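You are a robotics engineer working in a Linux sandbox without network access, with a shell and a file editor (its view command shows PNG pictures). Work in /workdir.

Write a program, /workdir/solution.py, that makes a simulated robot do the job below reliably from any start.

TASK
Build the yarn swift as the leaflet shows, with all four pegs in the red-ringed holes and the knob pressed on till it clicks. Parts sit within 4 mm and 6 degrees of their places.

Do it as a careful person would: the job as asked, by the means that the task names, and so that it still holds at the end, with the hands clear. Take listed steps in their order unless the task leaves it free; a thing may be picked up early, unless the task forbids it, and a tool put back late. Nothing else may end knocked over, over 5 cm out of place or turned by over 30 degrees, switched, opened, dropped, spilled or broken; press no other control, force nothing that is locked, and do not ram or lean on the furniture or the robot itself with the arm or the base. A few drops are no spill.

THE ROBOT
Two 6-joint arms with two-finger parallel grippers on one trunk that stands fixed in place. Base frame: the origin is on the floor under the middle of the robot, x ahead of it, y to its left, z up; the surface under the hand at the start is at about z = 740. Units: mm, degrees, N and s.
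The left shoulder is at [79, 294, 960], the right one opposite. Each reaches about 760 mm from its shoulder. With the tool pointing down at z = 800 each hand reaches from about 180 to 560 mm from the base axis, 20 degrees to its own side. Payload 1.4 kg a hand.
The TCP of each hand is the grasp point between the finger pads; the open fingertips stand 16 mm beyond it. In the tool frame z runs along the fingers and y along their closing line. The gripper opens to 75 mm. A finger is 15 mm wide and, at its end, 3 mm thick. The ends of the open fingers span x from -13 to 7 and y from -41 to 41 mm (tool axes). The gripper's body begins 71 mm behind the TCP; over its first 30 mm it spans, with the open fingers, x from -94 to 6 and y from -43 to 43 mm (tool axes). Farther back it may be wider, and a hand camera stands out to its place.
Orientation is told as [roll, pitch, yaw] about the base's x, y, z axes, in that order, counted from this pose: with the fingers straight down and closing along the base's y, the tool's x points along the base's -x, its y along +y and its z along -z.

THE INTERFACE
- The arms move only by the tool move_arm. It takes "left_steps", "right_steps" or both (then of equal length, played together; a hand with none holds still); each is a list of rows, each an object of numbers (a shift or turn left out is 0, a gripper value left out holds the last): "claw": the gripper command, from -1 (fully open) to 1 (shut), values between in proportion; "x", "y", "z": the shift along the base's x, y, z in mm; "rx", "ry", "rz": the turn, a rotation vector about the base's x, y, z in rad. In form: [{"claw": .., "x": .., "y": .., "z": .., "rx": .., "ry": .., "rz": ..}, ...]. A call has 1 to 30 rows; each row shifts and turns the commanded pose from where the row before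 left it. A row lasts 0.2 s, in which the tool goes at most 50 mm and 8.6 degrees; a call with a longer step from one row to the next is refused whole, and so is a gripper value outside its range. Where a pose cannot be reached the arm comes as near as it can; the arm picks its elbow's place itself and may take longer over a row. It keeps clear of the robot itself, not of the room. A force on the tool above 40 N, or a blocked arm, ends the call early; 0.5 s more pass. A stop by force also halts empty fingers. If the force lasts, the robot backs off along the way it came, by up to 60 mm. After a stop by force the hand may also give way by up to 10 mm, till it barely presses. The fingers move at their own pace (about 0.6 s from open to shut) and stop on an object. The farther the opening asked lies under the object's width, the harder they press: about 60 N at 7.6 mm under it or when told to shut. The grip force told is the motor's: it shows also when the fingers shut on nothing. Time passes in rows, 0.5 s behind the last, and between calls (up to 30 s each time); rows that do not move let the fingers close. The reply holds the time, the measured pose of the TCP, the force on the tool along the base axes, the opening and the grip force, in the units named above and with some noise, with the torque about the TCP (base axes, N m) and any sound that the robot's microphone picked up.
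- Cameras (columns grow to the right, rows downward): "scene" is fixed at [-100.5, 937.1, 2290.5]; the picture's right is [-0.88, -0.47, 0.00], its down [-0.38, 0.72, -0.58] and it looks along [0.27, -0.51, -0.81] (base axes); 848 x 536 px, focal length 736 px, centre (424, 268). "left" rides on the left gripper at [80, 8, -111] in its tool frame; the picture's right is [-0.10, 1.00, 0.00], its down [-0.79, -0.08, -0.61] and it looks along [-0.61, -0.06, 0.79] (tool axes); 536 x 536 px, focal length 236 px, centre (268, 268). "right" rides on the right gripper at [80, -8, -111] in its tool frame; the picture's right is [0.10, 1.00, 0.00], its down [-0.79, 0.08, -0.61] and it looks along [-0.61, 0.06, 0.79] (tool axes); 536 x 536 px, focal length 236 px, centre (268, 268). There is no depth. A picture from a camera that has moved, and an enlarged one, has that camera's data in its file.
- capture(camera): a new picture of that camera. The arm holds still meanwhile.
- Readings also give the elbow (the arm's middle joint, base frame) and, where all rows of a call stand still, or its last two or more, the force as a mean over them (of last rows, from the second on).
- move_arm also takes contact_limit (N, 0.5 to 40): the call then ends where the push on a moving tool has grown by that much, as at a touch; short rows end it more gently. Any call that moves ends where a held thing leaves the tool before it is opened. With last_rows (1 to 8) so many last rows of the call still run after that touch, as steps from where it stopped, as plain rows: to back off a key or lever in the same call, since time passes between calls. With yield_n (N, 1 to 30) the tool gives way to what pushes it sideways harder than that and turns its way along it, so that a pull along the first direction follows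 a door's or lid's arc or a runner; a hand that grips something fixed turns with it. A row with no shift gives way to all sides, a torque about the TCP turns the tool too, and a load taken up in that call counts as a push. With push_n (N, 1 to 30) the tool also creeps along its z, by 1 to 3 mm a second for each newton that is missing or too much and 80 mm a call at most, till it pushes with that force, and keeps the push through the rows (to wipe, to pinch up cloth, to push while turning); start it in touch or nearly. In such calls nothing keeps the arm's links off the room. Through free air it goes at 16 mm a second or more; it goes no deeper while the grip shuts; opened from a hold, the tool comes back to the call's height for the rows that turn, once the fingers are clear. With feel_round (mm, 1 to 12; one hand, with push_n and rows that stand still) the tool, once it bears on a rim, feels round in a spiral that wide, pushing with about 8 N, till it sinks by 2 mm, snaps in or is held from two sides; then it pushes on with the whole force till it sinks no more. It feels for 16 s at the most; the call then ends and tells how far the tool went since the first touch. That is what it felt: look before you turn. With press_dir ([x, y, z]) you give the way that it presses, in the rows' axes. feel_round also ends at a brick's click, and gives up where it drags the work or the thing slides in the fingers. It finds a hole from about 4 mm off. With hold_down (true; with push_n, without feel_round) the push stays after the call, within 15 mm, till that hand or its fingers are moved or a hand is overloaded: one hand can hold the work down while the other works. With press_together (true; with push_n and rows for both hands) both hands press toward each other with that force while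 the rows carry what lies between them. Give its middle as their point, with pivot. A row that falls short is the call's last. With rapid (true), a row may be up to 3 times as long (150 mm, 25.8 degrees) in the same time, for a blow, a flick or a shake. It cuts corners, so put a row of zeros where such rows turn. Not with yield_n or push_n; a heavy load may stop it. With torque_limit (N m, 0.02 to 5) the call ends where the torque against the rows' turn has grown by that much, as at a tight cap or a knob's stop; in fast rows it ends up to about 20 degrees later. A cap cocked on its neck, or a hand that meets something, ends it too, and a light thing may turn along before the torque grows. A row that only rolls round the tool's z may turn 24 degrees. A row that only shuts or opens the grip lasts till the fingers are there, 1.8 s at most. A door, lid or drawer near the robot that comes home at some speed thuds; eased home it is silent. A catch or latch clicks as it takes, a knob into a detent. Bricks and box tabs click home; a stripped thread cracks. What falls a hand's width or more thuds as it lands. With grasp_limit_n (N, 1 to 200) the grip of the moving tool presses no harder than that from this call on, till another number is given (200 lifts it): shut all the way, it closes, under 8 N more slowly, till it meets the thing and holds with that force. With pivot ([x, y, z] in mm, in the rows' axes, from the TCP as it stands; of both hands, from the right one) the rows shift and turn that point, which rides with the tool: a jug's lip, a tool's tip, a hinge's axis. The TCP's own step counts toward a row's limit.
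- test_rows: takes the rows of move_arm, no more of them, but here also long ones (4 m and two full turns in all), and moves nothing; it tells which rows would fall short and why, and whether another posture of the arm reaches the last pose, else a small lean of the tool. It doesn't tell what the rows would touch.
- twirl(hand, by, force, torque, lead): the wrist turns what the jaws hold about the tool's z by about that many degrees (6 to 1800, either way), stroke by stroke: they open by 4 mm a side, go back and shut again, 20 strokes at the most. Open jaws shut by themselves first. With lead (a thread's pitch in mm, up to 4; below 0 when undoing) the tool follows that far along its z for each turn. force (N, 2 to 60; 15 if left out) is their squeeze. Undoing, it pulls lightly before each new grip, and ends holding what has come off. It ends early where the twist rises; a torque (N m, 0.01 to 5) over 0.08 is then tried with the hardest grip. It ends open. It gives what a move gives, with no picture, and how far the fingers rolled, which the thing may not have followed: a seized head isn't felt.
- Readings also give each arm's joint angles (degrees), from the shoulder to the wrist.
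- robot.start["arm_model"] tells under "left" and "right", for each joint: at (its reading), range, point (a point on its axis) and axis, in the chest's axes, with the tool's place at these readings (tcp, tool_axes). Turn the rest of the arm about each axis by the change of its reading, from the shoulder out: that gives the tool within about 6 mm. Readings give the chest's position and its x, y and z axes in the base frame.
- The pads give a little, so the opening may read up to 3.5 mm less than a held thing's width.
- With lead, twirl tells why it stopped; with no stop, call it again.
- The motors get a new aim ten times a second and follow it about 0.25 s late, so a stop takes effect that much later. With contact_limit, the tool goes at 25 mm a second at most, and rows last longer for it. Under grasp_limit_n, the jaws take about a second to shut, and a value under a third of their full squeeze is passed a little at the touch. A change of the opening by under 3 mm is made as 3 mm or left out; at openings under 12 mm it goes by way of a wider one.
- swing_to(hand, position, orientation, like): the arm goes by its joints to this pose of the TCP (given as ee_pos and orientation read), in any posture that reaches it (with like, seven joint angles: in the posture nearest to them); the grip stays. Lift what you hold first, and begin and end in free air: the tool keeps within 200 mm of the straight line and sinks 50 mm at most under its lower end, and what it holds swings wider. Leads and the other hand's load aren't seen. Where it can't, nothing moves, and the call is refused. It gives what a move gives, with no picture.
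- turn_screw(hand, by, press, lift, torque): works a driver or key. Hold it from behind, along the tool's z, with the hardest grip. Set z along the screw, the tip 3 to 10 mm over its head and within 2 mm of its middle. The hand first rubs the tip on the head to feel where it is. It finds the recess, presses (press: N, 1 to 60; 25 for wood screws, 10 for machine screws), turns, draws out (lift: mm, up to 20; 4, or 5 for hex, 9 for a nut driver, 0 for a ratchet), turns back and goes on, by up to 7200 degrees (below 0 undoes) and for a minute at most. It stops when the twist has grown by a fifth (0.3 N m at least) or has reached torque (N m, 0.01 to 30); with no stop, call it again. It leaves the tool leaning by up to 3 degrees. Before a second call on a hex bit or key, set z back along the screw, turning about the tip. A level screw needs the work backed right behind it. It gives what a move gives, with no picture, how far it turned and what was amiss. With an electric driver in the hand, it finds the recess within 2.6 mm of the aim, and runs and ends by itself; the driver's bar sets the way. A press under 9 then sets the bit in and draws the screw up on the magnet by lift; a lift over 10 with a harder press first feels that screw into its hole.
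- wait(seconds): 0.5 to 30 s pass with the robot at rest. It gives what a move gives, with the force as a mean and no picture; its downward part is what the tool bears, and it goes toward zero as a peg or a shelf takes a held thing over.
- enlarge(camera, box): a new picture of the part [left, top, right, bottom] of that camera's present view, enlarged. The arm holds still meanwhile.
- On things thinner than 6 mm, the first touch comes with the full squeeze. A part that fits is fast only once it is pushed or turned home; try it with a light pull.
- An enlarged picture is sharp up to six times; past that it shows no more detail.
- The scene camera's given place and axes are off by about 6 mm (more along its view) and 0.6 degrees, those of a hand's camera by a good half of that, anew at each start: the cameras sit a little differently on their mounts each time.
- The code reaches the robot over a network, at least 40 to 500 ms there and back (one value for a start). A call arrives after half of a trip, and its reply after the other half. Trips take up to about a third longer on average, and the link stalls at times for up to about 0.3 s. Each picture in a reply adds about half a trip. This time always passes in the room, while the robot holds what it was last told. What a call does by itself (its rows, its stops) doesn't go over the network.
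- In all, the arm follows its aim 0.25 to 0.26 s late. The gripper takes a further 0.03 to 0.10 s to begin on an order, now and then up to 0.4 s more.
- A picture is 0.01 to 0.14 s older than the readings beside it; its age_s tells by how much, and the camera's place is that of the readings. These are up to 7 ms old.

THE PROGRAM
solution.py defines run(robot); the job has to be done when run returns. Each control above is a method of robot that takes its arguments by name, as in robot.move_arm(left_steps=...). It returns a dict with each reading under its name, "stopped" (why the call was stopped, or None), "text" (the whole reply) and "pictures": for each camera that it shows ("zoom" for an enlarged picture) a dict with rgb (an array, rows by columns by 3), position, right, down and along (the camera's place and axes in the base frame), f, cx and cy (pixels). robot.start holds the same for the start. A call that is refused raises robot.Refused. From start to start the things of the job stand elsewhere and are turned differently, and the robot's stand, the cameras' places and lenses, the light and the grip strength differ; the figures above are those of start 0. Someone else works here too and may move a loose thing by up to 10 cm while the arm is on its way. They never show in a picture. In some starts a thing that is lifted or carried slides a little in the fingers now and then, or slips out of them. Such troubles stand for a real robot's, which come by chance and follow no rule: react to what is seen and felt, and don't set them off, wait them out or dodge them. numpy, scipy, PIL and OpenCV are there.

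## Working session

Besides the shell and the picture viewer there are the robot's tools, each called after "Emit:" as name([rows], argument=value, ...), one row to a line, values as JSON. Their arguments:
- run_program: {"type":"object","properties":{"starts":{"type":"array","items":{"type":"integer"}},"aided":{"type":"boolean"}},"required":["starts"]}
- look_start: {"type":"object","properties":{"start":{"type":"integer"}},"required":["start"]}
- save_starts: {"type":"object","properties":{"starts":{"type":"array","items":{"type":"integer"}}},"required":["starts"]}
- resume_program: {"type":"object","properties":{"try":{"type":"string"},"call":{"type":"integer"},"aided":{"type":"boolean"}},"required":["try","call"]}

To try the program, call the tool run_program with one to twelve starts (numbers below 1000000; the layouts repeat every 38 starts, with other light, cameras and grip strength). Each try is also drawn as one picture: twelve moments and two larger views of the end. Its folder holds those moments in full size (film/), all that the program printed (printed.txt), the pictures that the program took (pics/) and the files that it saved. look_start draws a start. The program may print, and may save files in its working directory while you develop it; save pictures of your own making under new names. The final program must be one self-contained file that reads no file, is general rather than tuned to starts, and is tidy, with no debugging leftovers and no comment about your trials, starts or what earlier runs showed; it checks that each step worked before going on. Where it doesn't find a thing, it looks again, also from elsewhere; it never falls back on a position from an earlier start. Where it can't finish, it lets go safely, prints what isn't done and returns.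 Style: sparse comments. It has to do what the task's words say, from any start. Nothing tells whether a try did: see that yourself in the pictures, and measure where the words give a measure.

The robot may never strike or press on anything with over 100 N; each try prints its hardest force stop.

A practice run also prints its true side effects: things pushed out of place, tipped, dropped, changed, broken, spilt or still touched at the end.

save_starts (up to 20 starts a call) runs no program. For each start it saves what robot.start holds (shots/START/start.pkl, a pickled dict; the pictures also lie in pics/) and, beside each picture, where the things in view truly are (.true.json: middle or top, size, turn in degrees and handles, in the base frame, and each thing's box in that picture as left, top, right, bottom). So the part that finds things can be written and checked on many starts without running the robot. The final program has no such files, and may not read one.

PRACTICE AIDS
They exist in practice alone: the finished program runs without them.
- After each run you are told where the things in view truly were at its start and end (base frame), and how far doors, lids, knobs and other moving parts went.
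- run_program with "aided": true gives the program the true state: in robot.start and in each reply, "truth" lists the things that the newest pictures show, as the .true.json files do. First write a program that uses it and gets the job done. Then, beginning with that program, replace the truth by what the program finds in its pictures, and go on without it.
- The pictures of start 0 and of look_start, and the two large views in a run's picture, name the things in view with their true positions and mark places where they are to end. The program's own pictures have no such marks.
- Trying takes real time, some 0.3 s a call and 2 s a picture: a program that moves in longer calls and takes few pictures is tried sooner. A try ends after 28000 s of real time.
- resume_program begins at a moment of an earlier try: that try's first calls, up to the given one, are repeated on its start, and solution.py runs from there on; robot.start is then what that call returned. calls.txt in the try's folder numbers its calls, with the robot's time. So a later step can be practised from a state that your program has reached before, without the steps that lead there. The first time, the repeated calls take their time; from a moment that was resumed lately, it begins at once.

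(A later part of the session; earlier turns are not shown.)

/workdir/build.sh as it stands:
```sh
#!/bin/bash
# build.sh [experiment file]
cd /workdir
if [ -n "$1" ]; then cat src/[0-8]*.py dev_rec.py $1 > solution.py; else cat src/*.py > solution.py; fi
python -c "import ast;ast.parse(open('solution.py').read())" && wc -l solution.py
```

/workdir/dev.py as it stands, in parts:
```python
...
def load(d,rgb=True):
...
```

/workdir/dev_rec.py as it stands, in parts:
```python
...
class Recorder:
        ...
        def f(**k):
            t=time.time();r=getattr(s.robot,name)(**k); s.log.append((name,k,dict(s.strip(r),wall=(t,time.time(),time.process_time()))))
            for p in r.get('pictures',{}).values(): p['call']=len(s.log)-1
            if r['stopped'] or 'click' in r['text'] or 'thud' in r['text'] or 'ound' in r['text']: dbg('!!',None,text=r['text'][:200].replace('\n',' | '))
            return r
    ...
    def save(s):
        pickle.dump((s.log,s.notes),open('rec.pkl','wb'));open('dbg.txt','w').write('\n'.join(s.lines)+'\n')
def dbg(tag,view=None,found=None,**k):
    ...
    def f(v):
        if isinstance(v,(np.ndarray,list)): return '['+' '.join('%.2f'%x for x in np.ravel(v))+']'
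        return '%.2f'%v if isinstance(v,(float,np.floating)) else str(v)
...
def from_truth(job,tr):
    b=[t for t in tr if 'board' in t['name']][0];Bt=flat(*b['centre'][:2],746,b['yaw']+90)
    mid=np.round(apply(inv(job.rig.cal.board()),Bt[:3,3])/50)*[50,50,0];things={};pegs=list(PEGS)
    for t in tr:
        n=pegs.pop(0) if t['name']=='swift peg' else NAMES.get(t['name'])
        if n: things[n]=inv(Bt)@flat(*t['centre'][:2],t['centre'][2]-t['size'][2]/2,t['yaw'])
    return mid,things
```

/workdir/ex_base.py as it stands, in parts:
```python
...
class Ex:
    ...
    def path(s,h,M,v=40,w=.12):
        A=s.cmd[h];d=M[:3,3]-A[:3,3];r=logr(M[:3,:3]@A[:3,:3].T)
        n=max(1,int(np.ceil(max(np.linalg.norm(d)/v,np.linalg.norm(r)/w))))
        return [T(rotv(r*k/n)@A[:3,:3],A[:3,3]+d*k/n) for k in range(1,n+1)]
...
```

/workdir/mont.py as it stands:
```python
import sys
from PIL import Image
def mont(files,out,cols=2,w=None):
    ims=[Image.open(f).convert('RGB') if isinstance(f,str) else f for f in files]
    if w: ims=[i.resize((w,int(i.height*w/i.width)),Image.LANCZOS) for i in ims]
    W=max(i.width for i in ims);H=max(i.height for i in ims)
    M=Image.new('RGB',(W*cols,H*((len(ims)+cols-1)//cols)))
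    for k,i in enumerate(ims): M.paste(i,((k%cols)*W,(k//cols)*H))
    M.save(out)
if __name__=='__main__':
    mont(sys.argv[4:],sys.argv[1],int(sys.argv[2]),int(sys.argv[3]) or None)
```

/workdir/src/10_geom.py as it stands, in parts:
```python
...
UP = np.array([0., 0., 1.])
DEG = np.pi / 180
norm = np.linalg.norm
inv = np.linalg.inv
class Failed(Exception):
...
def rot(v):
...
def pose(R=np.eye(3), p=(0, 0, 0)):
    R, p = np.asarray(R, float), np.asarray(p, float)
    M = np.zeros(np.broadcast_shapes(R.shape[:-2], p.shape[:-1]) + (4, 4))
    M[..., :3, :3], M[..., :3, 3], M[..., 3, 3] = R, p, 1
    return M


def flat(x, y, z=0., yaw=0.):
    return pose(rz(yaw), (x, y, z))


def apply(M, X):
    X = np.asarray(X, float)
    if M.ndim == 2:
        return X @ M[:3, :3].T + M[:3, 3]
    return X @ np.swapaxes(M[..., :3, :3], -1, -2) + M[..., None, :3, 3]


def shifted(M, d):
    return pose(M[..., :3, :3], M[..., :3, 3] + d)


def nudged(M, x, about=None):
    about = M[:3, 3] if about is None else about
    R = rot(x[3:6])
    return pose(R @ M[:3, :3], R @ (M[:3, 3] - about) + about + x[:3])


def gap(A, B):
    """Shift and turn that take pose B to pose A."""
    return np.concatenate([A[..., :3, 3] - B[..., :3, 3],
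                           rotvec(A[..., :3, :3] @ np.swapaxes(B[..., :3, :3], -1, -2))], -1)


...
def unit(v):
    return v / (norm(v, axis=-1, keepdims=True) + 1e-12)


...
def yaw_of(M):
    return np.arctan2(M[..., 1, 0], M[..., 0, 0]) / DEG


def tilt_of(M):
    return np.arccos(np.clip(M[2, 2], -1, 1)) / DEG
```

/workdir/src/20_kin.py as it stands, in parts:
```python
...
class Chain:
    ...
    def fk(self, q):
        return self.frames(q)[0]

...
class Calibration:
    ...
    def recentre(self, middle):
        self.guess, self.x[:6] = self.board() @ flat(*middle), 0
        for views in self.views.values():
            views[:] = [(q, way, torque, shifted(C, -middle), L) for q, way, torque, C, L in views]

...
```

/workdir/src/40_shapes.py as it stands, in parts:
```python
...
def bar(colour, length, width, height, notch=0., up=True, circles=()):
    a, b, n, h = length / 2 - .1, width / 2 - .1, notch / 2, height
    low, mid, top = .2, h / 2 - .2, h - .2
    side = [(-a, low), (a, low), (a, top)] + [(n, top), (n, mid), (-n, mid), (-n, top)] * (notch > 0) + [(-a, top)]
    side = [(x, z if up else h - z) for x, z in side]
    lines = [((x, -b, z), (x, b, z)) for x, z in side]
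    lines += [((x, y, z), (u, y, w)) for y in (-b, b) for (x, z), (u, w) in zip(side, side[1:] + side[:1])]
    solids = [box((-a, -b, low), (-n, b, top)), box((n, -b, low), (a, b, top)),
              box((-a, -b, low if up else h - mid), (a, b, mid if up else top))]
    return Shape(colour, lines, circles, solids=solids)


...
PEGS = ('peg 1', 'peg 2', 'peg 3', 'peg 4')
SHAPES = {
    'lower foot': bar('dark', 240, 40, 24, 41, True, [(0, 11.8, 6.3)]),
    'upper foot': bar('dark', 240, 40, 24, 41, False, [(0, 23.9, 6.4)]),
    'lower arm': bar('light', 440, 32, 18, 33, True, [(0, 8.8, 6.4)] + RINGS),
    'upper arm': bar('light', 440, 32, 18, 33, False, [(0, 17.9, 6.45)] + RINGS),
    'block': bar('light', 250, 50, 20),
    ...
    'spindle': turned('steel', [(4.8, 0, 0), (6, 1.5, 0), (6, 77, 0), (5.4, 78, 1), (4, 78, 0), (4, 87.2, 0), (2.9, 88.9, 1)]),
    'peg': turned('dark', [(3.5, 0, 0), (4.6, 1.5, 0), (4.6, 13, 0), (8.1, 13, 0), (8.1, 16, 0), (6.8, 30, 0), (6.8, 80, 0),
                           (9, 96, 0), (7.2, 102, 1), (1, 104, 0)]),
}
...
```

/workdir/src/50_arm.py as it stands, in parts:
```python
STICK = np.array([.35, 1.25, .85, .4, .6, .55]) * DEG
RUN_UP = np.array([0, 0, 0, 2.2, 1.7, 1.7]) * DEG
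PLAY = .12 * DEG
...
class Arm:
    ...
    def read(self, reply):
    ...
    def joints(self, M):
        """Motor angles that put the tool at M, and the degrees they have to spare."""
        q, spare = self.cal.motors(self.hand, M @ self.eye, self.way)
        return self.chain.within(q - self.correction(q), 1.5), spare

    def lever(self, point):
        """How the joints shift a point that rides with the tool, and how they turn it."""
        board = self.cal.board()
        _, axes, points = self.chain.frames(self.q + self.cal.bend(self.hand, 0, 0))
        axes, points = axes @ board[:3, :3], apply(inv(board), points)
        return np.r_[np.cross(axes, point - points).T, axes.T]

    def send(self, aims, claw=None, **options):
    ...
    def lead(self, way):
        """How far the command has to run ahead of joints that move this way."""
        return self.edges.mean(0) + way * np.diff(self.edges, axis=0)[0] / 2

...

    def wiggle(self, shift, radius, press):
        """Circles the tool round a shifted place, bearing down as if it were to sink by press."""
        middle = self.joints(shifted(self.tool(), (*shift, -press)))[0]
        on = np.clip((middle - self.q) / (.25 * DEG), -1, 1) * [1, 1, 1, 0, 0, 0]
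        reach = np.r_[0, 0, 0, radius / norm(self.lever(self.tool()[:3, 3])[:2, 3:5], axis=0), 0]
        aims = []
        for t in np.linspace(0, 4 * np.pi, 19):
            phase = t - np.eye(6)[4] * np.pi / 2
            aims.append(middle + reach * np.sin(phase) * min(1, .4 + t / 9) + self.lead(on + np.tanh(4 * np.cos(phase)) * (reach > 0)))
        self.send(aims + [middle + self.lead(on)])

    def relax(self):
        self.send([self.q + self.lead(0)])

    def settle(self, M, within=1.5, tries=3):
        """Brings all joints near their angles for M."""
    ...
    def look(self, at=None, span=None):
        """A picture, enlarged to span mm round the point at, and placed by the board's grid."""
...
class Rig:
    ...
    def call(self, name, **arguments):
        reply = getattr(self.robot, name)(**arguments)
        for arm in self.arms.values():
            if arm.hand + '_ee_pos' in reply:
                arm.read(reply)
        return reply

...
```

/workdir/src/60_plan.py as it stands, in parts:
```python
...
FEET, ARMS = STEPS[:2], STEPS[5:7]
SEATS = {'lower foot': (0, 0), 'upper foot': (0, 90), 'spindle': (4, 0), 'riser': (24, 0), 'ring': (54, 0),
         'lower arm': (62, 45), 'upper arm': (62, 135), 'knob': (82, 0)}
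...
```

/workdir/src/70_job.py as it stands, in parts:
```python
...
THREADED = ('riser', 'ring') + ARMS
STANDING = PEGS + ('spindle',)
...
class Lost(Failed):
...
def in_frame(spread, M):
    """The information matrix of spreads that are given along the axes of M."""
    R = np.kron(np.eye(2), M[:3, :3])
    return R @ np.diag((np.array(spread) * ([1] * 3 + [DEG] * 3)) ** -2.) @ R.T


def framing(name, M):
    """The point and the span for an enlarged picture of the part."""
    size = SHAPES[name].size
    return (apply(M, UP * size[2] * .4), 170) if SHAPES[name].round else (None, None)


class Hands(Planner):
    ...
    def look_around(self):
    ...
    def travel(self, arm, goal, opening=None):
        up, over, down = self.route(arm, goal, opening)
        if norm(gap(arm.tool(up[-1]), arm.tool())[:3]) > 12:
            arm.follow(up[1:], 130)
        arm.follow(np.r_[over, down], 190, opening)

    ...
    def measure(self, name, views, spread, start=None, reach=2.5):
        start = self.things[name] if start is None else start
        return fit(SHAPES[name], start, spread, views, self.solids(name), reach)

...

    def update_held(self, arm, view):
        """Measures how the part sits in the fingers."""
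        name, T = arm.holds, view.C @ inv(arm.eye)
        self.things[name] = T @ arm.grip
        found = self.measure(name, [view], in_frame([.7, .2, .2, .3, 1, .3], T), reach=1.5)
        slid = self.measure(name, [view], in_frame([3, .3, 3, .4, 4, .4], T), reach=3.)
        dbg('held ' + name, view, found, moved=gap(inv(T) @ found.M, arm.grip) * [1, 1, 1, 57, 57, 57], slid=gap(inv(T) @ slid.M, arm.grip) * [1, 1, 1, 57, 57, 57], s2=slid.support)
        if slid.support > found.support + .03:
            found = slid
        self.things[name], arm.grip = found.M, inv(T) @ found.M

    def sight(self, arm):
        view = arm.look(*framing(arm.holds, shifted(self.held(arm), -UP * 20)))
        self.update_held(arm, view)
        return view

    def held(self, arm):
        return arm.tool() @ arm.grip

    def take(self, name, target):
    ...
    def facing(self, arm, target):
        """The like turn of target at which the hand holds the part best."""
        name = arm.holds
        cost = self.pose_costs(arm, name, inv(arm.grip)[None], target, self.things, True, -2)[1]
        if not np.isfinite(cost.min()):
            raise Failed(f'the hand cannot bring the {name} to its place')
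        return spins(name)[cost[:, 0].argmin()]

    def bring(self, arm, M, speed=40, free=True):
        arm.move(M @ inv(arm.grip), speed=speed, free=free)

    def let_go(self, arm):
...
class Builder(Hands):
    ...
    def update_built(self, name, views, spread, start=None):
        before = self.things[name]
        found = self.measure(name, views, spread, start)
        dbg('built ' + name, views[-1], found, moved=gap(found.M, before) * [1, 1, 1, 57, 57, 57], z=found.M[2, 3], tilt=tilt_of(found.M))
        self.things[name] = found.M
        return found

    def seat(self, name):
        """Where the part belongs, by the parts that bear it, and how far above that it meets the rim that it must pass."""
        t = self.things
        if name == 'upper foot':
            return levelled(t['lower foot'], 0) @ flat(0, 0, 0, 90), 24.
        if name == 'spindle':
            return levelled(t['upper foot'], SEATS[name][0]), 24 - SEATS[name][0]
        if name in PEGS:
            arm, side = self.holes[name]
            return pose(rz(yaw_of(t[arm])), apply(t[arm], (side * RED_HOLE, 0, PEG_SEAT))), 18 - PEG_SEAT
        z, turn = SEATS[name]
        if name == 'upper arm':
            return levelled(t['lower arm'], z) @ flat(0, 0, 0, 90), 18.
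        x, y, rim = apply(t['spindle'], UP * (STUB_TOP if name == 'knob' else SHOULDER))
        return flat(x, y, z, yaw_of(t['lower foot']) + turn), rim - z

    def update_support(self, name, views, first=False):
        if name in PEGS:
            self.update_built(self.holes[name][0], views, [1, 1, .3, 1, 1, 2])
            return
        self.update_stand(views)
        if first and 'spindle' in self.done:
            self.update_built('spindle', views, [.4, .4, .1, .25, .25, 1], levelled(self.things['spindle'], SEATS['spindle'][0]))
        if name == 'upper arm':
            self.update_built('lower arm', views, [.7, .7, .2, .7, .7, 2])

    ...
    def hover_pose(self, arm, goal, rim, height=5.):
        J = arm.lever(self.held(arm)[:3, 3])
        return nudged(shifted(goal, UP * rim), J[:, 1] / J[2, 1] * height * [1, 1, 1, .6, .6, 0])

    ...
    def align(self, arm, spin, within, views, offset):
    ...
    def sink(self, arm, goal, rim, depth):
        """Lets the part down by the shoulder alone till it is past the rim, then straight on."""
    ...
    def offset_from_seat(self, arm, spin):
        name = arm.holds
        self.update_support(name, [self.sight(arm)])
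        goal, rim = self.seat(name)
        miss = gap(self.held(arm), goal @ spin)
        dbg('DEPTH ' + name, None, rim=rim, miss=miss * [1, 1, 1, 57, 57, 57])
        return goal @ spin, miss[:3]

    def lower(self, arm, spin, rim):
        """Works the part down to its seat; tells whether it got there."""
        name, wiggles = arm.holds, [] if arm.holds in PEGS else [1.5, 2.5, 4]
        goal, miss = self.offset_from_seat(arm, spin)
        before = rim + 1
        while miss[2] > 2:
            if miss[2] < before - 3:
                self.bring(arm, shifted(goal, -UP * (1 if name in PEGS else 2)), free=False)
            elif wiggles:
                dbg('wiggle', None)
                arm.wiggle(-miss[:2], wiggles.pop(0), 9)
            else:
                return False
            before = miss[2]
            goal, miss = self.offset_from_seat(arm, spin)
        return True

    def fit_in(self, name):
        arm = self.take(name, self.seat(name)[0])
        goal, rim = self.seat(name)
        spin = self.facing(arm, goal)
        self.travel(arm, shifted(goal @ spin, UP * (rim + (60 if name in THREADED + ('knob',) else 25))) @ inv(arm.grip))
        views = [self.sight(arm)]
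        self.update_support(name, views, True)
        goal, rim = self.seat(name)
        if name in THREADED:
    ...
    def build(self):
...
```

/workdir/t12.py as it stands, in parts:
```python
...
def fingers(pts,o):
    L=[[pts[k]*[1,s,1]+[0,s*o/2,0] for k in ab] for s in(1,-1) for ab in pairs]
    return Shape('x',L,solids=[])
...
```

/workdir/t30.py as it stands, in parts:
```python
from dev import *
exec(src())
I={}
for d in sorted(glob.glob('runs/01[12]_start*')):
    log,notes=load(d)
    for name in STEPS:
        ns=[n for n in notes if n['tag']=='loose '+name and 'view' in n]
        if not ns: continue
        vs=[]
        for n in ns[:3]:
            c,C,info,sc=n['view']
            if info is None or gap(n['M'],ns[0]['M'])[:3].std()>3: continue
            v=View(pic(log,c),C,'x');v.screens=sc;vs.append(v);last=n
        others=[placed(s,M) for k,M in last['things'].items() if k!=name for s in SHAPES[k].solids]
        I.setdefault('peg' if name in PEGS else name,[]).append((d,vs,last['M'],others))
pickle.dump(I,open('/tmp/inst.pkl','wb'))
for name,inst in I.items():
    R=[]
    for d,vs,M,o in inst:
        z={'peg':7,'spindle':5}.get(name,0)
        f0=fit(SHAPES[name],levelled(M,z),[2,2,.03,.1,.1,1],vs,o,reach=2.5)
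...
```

```bash
cd /workdir && python - <<'E'
import re
p='src/40_shapes.py';s=open(p).read()
s=s.replace("(6.8, 30, 0), (6.8, 80, 0),\n                           (9, 96, 0), (7.2, 102, 1), (1, 104, 0)]","(6.65, 30, 0), (6.65, 80, 0),\n                           (8.85, 96, 0), (7.05, 102, 1), (1, 104, 0)]")
s=s.replace("a, b, n, h = length / 2 - .1, width / 2 - .1, notch / 2, height","a, b, n, h = length / 2 - .1, width / 2 - .1 * (colour == 'dark'), notch / 2, height")
open(p,'w').write(s)
E
python t30.py; sed -n 1,12p runs/012_start3/calls.txt | cut -c1-200; python - <<'E'
import sys;sys.path.insert(0,'/workdir')
from dev import *
log,notes=load('/workdir/runs/012_start3')
for i in range(416,425):
    n,k,r=log[i]
    if n=='move_arm': print(i,{a:b for a,b in k.items() if 'steps' not in a});print(r['text'][:1500]);break
for i in range(416,430):
    n,k,r=log[i]
    if n=='move_arm': print(i,k.get('push_n'),[x for x in r['text'].split('\n') if 'force' in x or 'heard' in x or 'push' in x])
E
```

```text
lower foot 9 z(all views), z(last,free), tilt, sup [-0.16 -0.12  0.32  0.82  0.82] [0.09 0.12 0.1  0.01 0.01]
upper foot 9 z(all views), z(last,free), tilt, sup [0.21 0.26 0.39 0.84 0.84] [0.18 0.13 0.21 0.01 0.01]
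spindle 6 z(all views), z(last,free), tilt, sup [-0.09  0.3   1.12  0.7   0.7 ] [0.35 0.78 0.53 0.01 0.01]
riser 6 z(all views), z(last,free), tilt, sup [-0.07 -0.21  0.44  0.73  0.74] [0.13 0.18 0.12 0.03 0.03]
ring 5 z(all views), z(last,free), tilt, sup [ 0.11 -0.21  0.38  0.79  0.79] [0.13 0.2  0.15 0.03 0.03]
knob 5 z(all views), z(last,free), tilt, sup [ 0.06 -0.09  0.42  0.79  0.79] [0.09 0.2  0.07 0.01 0.01]
upper arm 3 z(all views), z(last,free), tilt, sup [-0.49 -0.71  0.37  0.85  0.85] [0.1  0.08 0.04 0.   0.01]
lower arm 3 z(all views), z(last,free), tilt, sup [0.14 0.14 0.17 0.81 0.81] [0.03 0.05 0.04 0.02 0.02]
peg 8 z(all views), z(last,free), tilt, sup [-0.16 -0.33  0.27  0.78  0.78] [0.19 0.31 0.13 0.03 0.03]
1 3.8 s move_arm
2 6.2 s move_arm
3 8.0 s move_arm
4 8.1 s capture
5 10.3 s move_arm
6 10.4 s capture
7 13.8 s move_arm
8 13.9 s capture
9 16.1 s move_arm
10 16.2 s capture
11 20.5 s move_arm
12 22.3 s move_arm
417 {}
time: 638.3
left_ee_pos: [407.4, -50.2, 860.5]
left_orientation: [-1.3, -25.3, -42.0]
left_contact_force: [5.1, -4.8, 0.6]
left_wrist_torque: [0.12, 0.02, -0.01]
left_opening: 26.5
left_gripper_force: 58.3
left_joint angles: [45.0, 39.3, 0.0, 80.1, 35.3, 90.0, 2.7]
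left_elbow: [192.1, 168.0, 1164.0]
right_ee_pos: [233.8, -499.0, 975.6]
right_orientation: [-0.4, 1.6, -38.7]
right_contact_force: [2.2, -1.3, 0.5]
right_wrist_torque: [0.01, 0.01, -0.06]
right_opening: 29.2
right_gripper_force: 0.1
right_joint angles: [-47.1, 9.1, 0.0, 96.1, 76.4, 90.6, -8.4]
right_elbow: [101.9, -345.0, 1220.9]
left joints allow a turn about the tool's z of: [120.0, -120.0]
chest position: [-0.1, -0.0, 959.9]
chest axes: [[1.0, 0.0, 0.0], [0.0, 1.0, 0.0], [0.0, 0.0, 1.0]]
417 None ['left_contact_force: [5.1, -4.8, 0.6]', 'left_gripper_force: 58.3', 'right_contact_force: [2.2, -1.3, 0.5]', 'right_gripper_force: 0.1']
419 12 ['left_contact_force: [0.7, -0.4, 11.9]', 'left_mean force: [2.3, -2.29, 6.77]', 'left_gripper_force: 58.0', 'right_contact_force: [2.4, -1.2, 0.2]', 'right_mean force: [1.9, -1.64, 0.71]', 'right_gripper_force: 0.1']
421 20 ['left_contact_force: [-3.8, 3.5, 17.9]', 'left_mean force: [-1.63, 2.09, 16.36]', 'left_gripper_force: 57.7', 'right_contact_force: [2.7, -1.8, 0.2]', 'right_mean force: [1.76, -1.56, 0.66]', 'right_gripper_force: 0.0', 'heard: snap']
423 28 ['left_contact_force: [-7.2, 8.1, 26.1]', 'left_mean force: [-5.55, 5.96, 22.53]', 'left_gripper_force: 58.2', 'right_contact_force: [1.7, -0.8, 0.1]', 'right_mean force: [1.79, -1.53, 0.44]', 'right_gripper_force: 0.1']
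425 None ['left_contact_force: [-4.1, 3.9, 19.1]', 'left_gripper_force: 57.8', 'right_contact_force: [2.4, -1.4, 1.1]', 'right_gripper_force: 0.0']
426 None ['left_contact_force: [-0.8, 0.8, 0.5]', 'left_mean force: [-1.04, 0.98, 13.2]', 'left_gripper_force: 0.1', 'right_contact_force: [0.1, 0.5, 0.6]', 'right_mean force: [1.64, -1.29, 0.59]', 'right_gripper_force: 0.1']Traceback (most recent call last):
  File "<stdin>", line 8, in <module>
IndexError: list index out of range
```

```bash
cd /workdir && python - <<'E'
p='src/40_shapes.py';s=open(p).read()
s=s.replace("width / 2 - .1 * (colour == 'dark')","width / 2 - .06")
open(p,'w').write(s)
p='src/50_arm.py';s=open(p).read()
s=s.replace("RUN_UP = np.array([0, 0, 0, 2.2, 1.7, 1.7]) * DEG","RUN_UP = np.array([0, 0, 0, 3.4, 1.7, 1.7]) * DEG\nSTIFFNESS = np.array([80e3, 80e3, 80e3, 10e3, 10e3, 10e3])")
a=s.index("    def wiggle(");b=s.index("    def relax(")
s=s[:a]+'''    def strain(self, point, force):
        """How far the command has to run ahead of the joints to push with this force at the point."""
        return force @ self.lever(point)[:3] / STIFFNESS

    def rub(self, M, point, way, distance, force):
        """Bears towards the tool pose M and meanwhile pushes the point along way, to overcome force and go on by distance."""
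        bearing, push = self.joints(M)[0], self.strain(point, way)
        push *= force + distance / (way @ self.lever(point)[:3] @ push)
        on = np.clip((bearing - self.q + push * [0, 0, 0, 1, 1, 0]) / (.25 * DEG), -1, 1)
        ramp = np.r_[0, 0, np.linspace(.15, 1, 9), 1, 1]
        self.send([bearing + push * s + self.lead(on) for s in ramp])

'''+s[b:]
open(p,'w').write(s)

p='src/70_job.py';s=open(p).read()
a=s.index("    def update_held(");b=s.index("    def sight(")
s=s[:a]+'''    def update_held(self, arm, view):
        """Measures how the part sits in the fingers."""
        name, T = arm.holds, view.C @ inv(arm.eye)
        M = self.things[name] = T @ arm.grip
        found = self.measure(name, [view], in_frame([.7, .2, .2, .3, 1, .3], T), reach=1.5)
        slides = [(0, 0)]
        if found.support < .62:
            slides += [(drop, turn) for drop in (0, 5, 11) for turn in (0, -7, 7, -15, 15, -26, 26)][1:]
        for drop, turn in slides:
            start = nudged(M, np.r_[-UP * drop, T[:3, 1] * turn * DEG], apply(T, UP * 10))
            slid = self.measure(name, [view], in_frame([3, .3, 3, .4, 4, .4], T), start, 3.)
            if slid.support > found.support + .03 and slid.count > .6 * found.count:
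                found = slid
        dbg('held ' + name, view, found, moved=gap(inv(T) @ found.M, arm.grip) * [1, 1, 1, 57, 57, 57], n=len(slides))
        self.things[name], arm.grip = found.M, inv(T) @ found.M

'''+s[b:]
a=s.index("    def lower(");b=s.index("    def fit_in(")
s=s[:a]+'''    def rub(self, arm, goal, miss, count):
        """Slides the part, which rests on a rim, towards its place, with the side that is free dipped so that it catches."""
        name, M = arm.holds, self.held(arm)
        way = unit(-miss * [1, 1, 0])
        dipped = 1 if name in STANDING else -1
        if name in ('upper foot', 'upper arm') and miss[2] < .58 * SHAPES[name].size[2]:
            along = goal[:3, :2].T @ way
            axis = int(abs(along[1]) > abs(along[0])) ^ (count == 3)
            way, dipped = goal[:3, axis] * np.sign(along[axis]), (-1, 1)[axis]
        R = rot(np.cross(UP, way) * dipped * self.dip * DEG) @ goal[:3, :3]
        dbg('rub', None, way=way[:2], count=count, dip=self.dip)
        arm.rub(pose(R, M[:3, 3] - UP * (5 + count)) @ inv(arm.grip), M[:3, 3], way, norm(miss[:2]) + 1.5, 1 + .7 * count)

    dip = 2.5

    def lower(self, arm, spin, rim):
        """Works the part down to its seat; tells whether it got there."""
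        name, rubs = arm.holds, 0
        goal, miss = self.offset_from_seat(arm, spin)
        before = rim + 1
        while miss[2] > 2:
            if miss[2] < before - 2.5:
                depth = miss[2] - rim + 7 if miss[2] > rim - 1.5 else miss[2] + 2
                self.bring(arm, shifted(goal, UP * (miss[2] - depth)), free=False)
            elif rubs < 5 * (name not in PEGS):
                self.rub(arm, goal, miss, rubs)
                rubs += 1
            else:
                return False
            before = miss[2]
            goal, miss = self.offset_from_seat(arm, spin)
        return True

'''+s[b:]
open(p,'w').write(s)
E
cat > ex6.py <<'E'
class Trial(Builder):
    def resync(self,arm):
        for k in range(3):
            r=self.rig.call('move_arm',**{arm.hand+'_steps':[dict(z=5.)]*8},contact_limit=.5)
            dbg('resync',None,stopped=r['stopped'],f=r[arm.hand+'_contact_force'])
            if r['stopped']: break
        arm.aim=arm.q+arm.edges.mean(0)
    def approach(self,arm,spin,trim,attempt=0):
        name=arm.holds;goal,rim=self.seat(name)
        if trim:
            self.bring(arm,self.hover_pose(arm,goal@spin,rim),free=False)
            goal,rim=self.align(arm,spin,trim,[],np.zeros(3))
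            self.sink(arm,goal,rim,7)
        else:
            top=rim+11*(name in THREADED)
            self.bring(arm,shifted(goal@spin,UP*(top+9)),free=False)
            self.update_support(name,[self.sight(arm)]);goal,rim=self.seat(name)
            arm.settle(shifted(goal@spin,UP*(top+6))@inv(arm.grip),1.3,2)
            dbg('over',None,miss=gap(self.held(arm),goal@spin)*[1,1,1,57,57,57])
            self.bring(arm,shifted(goal@spin,UP*(rim-7)),25,free=False)
        return rim
    def fit_in(self,name):
        arm=self.take(name,self.seat(name)[0])
        goal,rim=self.seat(name);spin=self.facing(arm,goal)
        self.travel(arm,shifted(goal@spin,UP*(rim+(60 if name in THREADED+('knob',) else 25)))@inv(arm.grip))
        self.update_support(name,[self.sight(arm)],True)
        plan={'upper foot':[(.5,2.5),(.5,0),(0,2.5),(.5,'feel'),(0,0),(.5,2.5),(0,2.5)],'spindle':[(0,2.5),(0,2.5)],'riser':[(0,2.5),(0,0)],'ring':[(0,2.5),(0,0),(0,2.5)],
              'lower arm':[(0,2.5),(0,0)],'upper arm':[(0,2.5),(.5,0),(.5,2.5)]}.get(name,[(.7,2.5)])
        for k in range(len(plan)+3):
            trim,dip=plan[k] if k<len(plan) else (.5,2.5)
            dbg('TRIAL '+name,None,trim=trim,dip=dip)
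            rim=self.approach(arm,spin,trim)
            if name=='knob': ok=self.press(arm,spin);break
            if dip=='feel':
                goal,miss=self.offset_from_seat(arm,spin);self.bring(arm,shifted(goal,UP*7),free=False);goal,miss=self.offset_from_seat(arm,spin)
                if miss[2]>10:
                    r=self.rig.call('move_arm',**{arm.hand+'_steps':[{}]*5},push_n=6,feel_round=5,press_dir=[0,0,-1])
                    dbg('feel',None,text=r['text'][-330:].replace('\n','|'),stopped=r['stopped']);goal,miss=self.offset_from_seat(arm,spin);self.resync(arm)
                ok=miss[2]<3
            else:
                self.dip=dip;ok=self.lower(arm,spin,rim)
            dbg('RESULT '+name,None,ok=ok)
            if ok and k>=len(plan)-1: break
            goal,rim=self.seat(name)
            self.bring(arm,shifted(goal@spin,UP*(rim+24)),45,free=False)
            self.update_support(name,[self.sight(arm)],True)
        else: raise Failed(f'the {name} does not go in')
        self.let_go(arm)
        self.things[name]=self.seat(name)[0]@spin
        view=arm.look(*framing(name,self.things[name]))
        self.update_support(name,[view])
        self.things[name]=self.seat(name)[0]@spin
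        self.done.append(name)
        self.update_built(name,[view],[1,1,1.5,1.5,1.5,2])
    def press(self,arm,spin):
        goal,miss=self.offset_from_seat(arm,spin)
        if miss[2]>8: return False
        for force in (10,15,20,25,30):
            M=self.held(arm);q=arm.joints(pose(goal[:3,:3],M[:3,3]-UP*3)@inv(arm.grip))[0];on=np.clip((q-arm.q)/(.25*DEG),-1,1)
            last=q+arm.lead(on)+arm.strain(M[:3,3],-UP*force)
            r=arm.send([arm.aim+(last-arm.aim)*s for s in (.2,.4,.6,.8,1,1,1,1)])
            dbg('press',None,f=force,heard=[l for l in r['text'].split('\n') if 'heard' in l],force=r[arm.hand+'_mean force'],z=self.held(arm)[2,3],lag=norm(gap(arm.chain.fk(arm.aim),arm.chain.fk(arm.q))[:3]))
            if 'snap' in r['text']: break
        arm.send([arm.aim+(arm.q+arm.lead(0)-arm.aim)*s for s in (.25,.5,.75,1)])
        self.offset_from_seat(arm,spin)
        return True
def run(robot):
    robot=Recorder(robot)
    try:
        job=robot.job=Trial(Rig(robot,flat(430,20,746)))
        views=job.look_around()
        mid,job.things=from_truth(job,robot.start['truth']);job.rig.cal.recentre(mid)
        dbg('truth',None)
        job.build()
    except Exception as e:
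        print(traceback.format_exc()[-200:]);dbg('EXC',None,e=repr(e))
    finally:
        print('done',len(job.done),len(robot.log));robot.save()
E
python - <<'E'
p='/workdir/src/70_job.py';s=open(p).read()
s=s.replace('''            self.update_built(self.holes[name][0], views, [1, 1, .3, 1, 1, 2])
            return
''','''            self.update_arms(self.holes[name][0], views)
            return
''')
s=s.replace('''    def seat(self, name):''','''    def update_arms(self, name, views):
        """Measures an arm, which may have swung round the spindle or dipped, and moves along what it bears."""
        before = self.things[name]
        found = self.measure(name, views, [1, 1, .3, 1.5, 1.5, 2])
        if found.support < .7:
            level = flat(*apply(self.things['spindle'], UP * 67)[:2], SEATS[name][0], yaw_of(before))
            for turn in (0, -1.5, 1.5, -3, 3, -4.5, 4.5, -6, 6, -8, 8, -10, 10):
                for dip in (0, -2.5, 2.5):
                    start = level @ pose(rot([0, dip * DEG, turn * DEG]))
                    found = max(found, self.measure(name, views, [1, 1, .3, 1.5, 1.5, 2], start, 4), key=lambda f: f.support)
                if found.support > .7:
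                    break
        dbg('arms ' + name, views[-1], found, moved=gap(found.M, before) * [1, 1, 1, 57, 57, 57], z=found.M[2, 3], tilt=tilt_of(found.M))
        if found.support < .5:
            raise Lost(name)
        change = found.M @ inv(before)
        for n in self.done:
            if n in ARMS + PEGS:
                self.things[n] = change @ self.things[n]

    def seat(self, name):''')
s=s.replace("self.update_built('lower arm', views, [.7, .7, .2, .7, .7, 2])","self.update_arms('lower arm', views)")
s=s.replace("miss[2] + 2\n","miss[2] + 2 * (name not in PEGS)\n")
open(p,'w').write(s)
E
./build.sh ex6.py
```

```text
1572 solution.py
```

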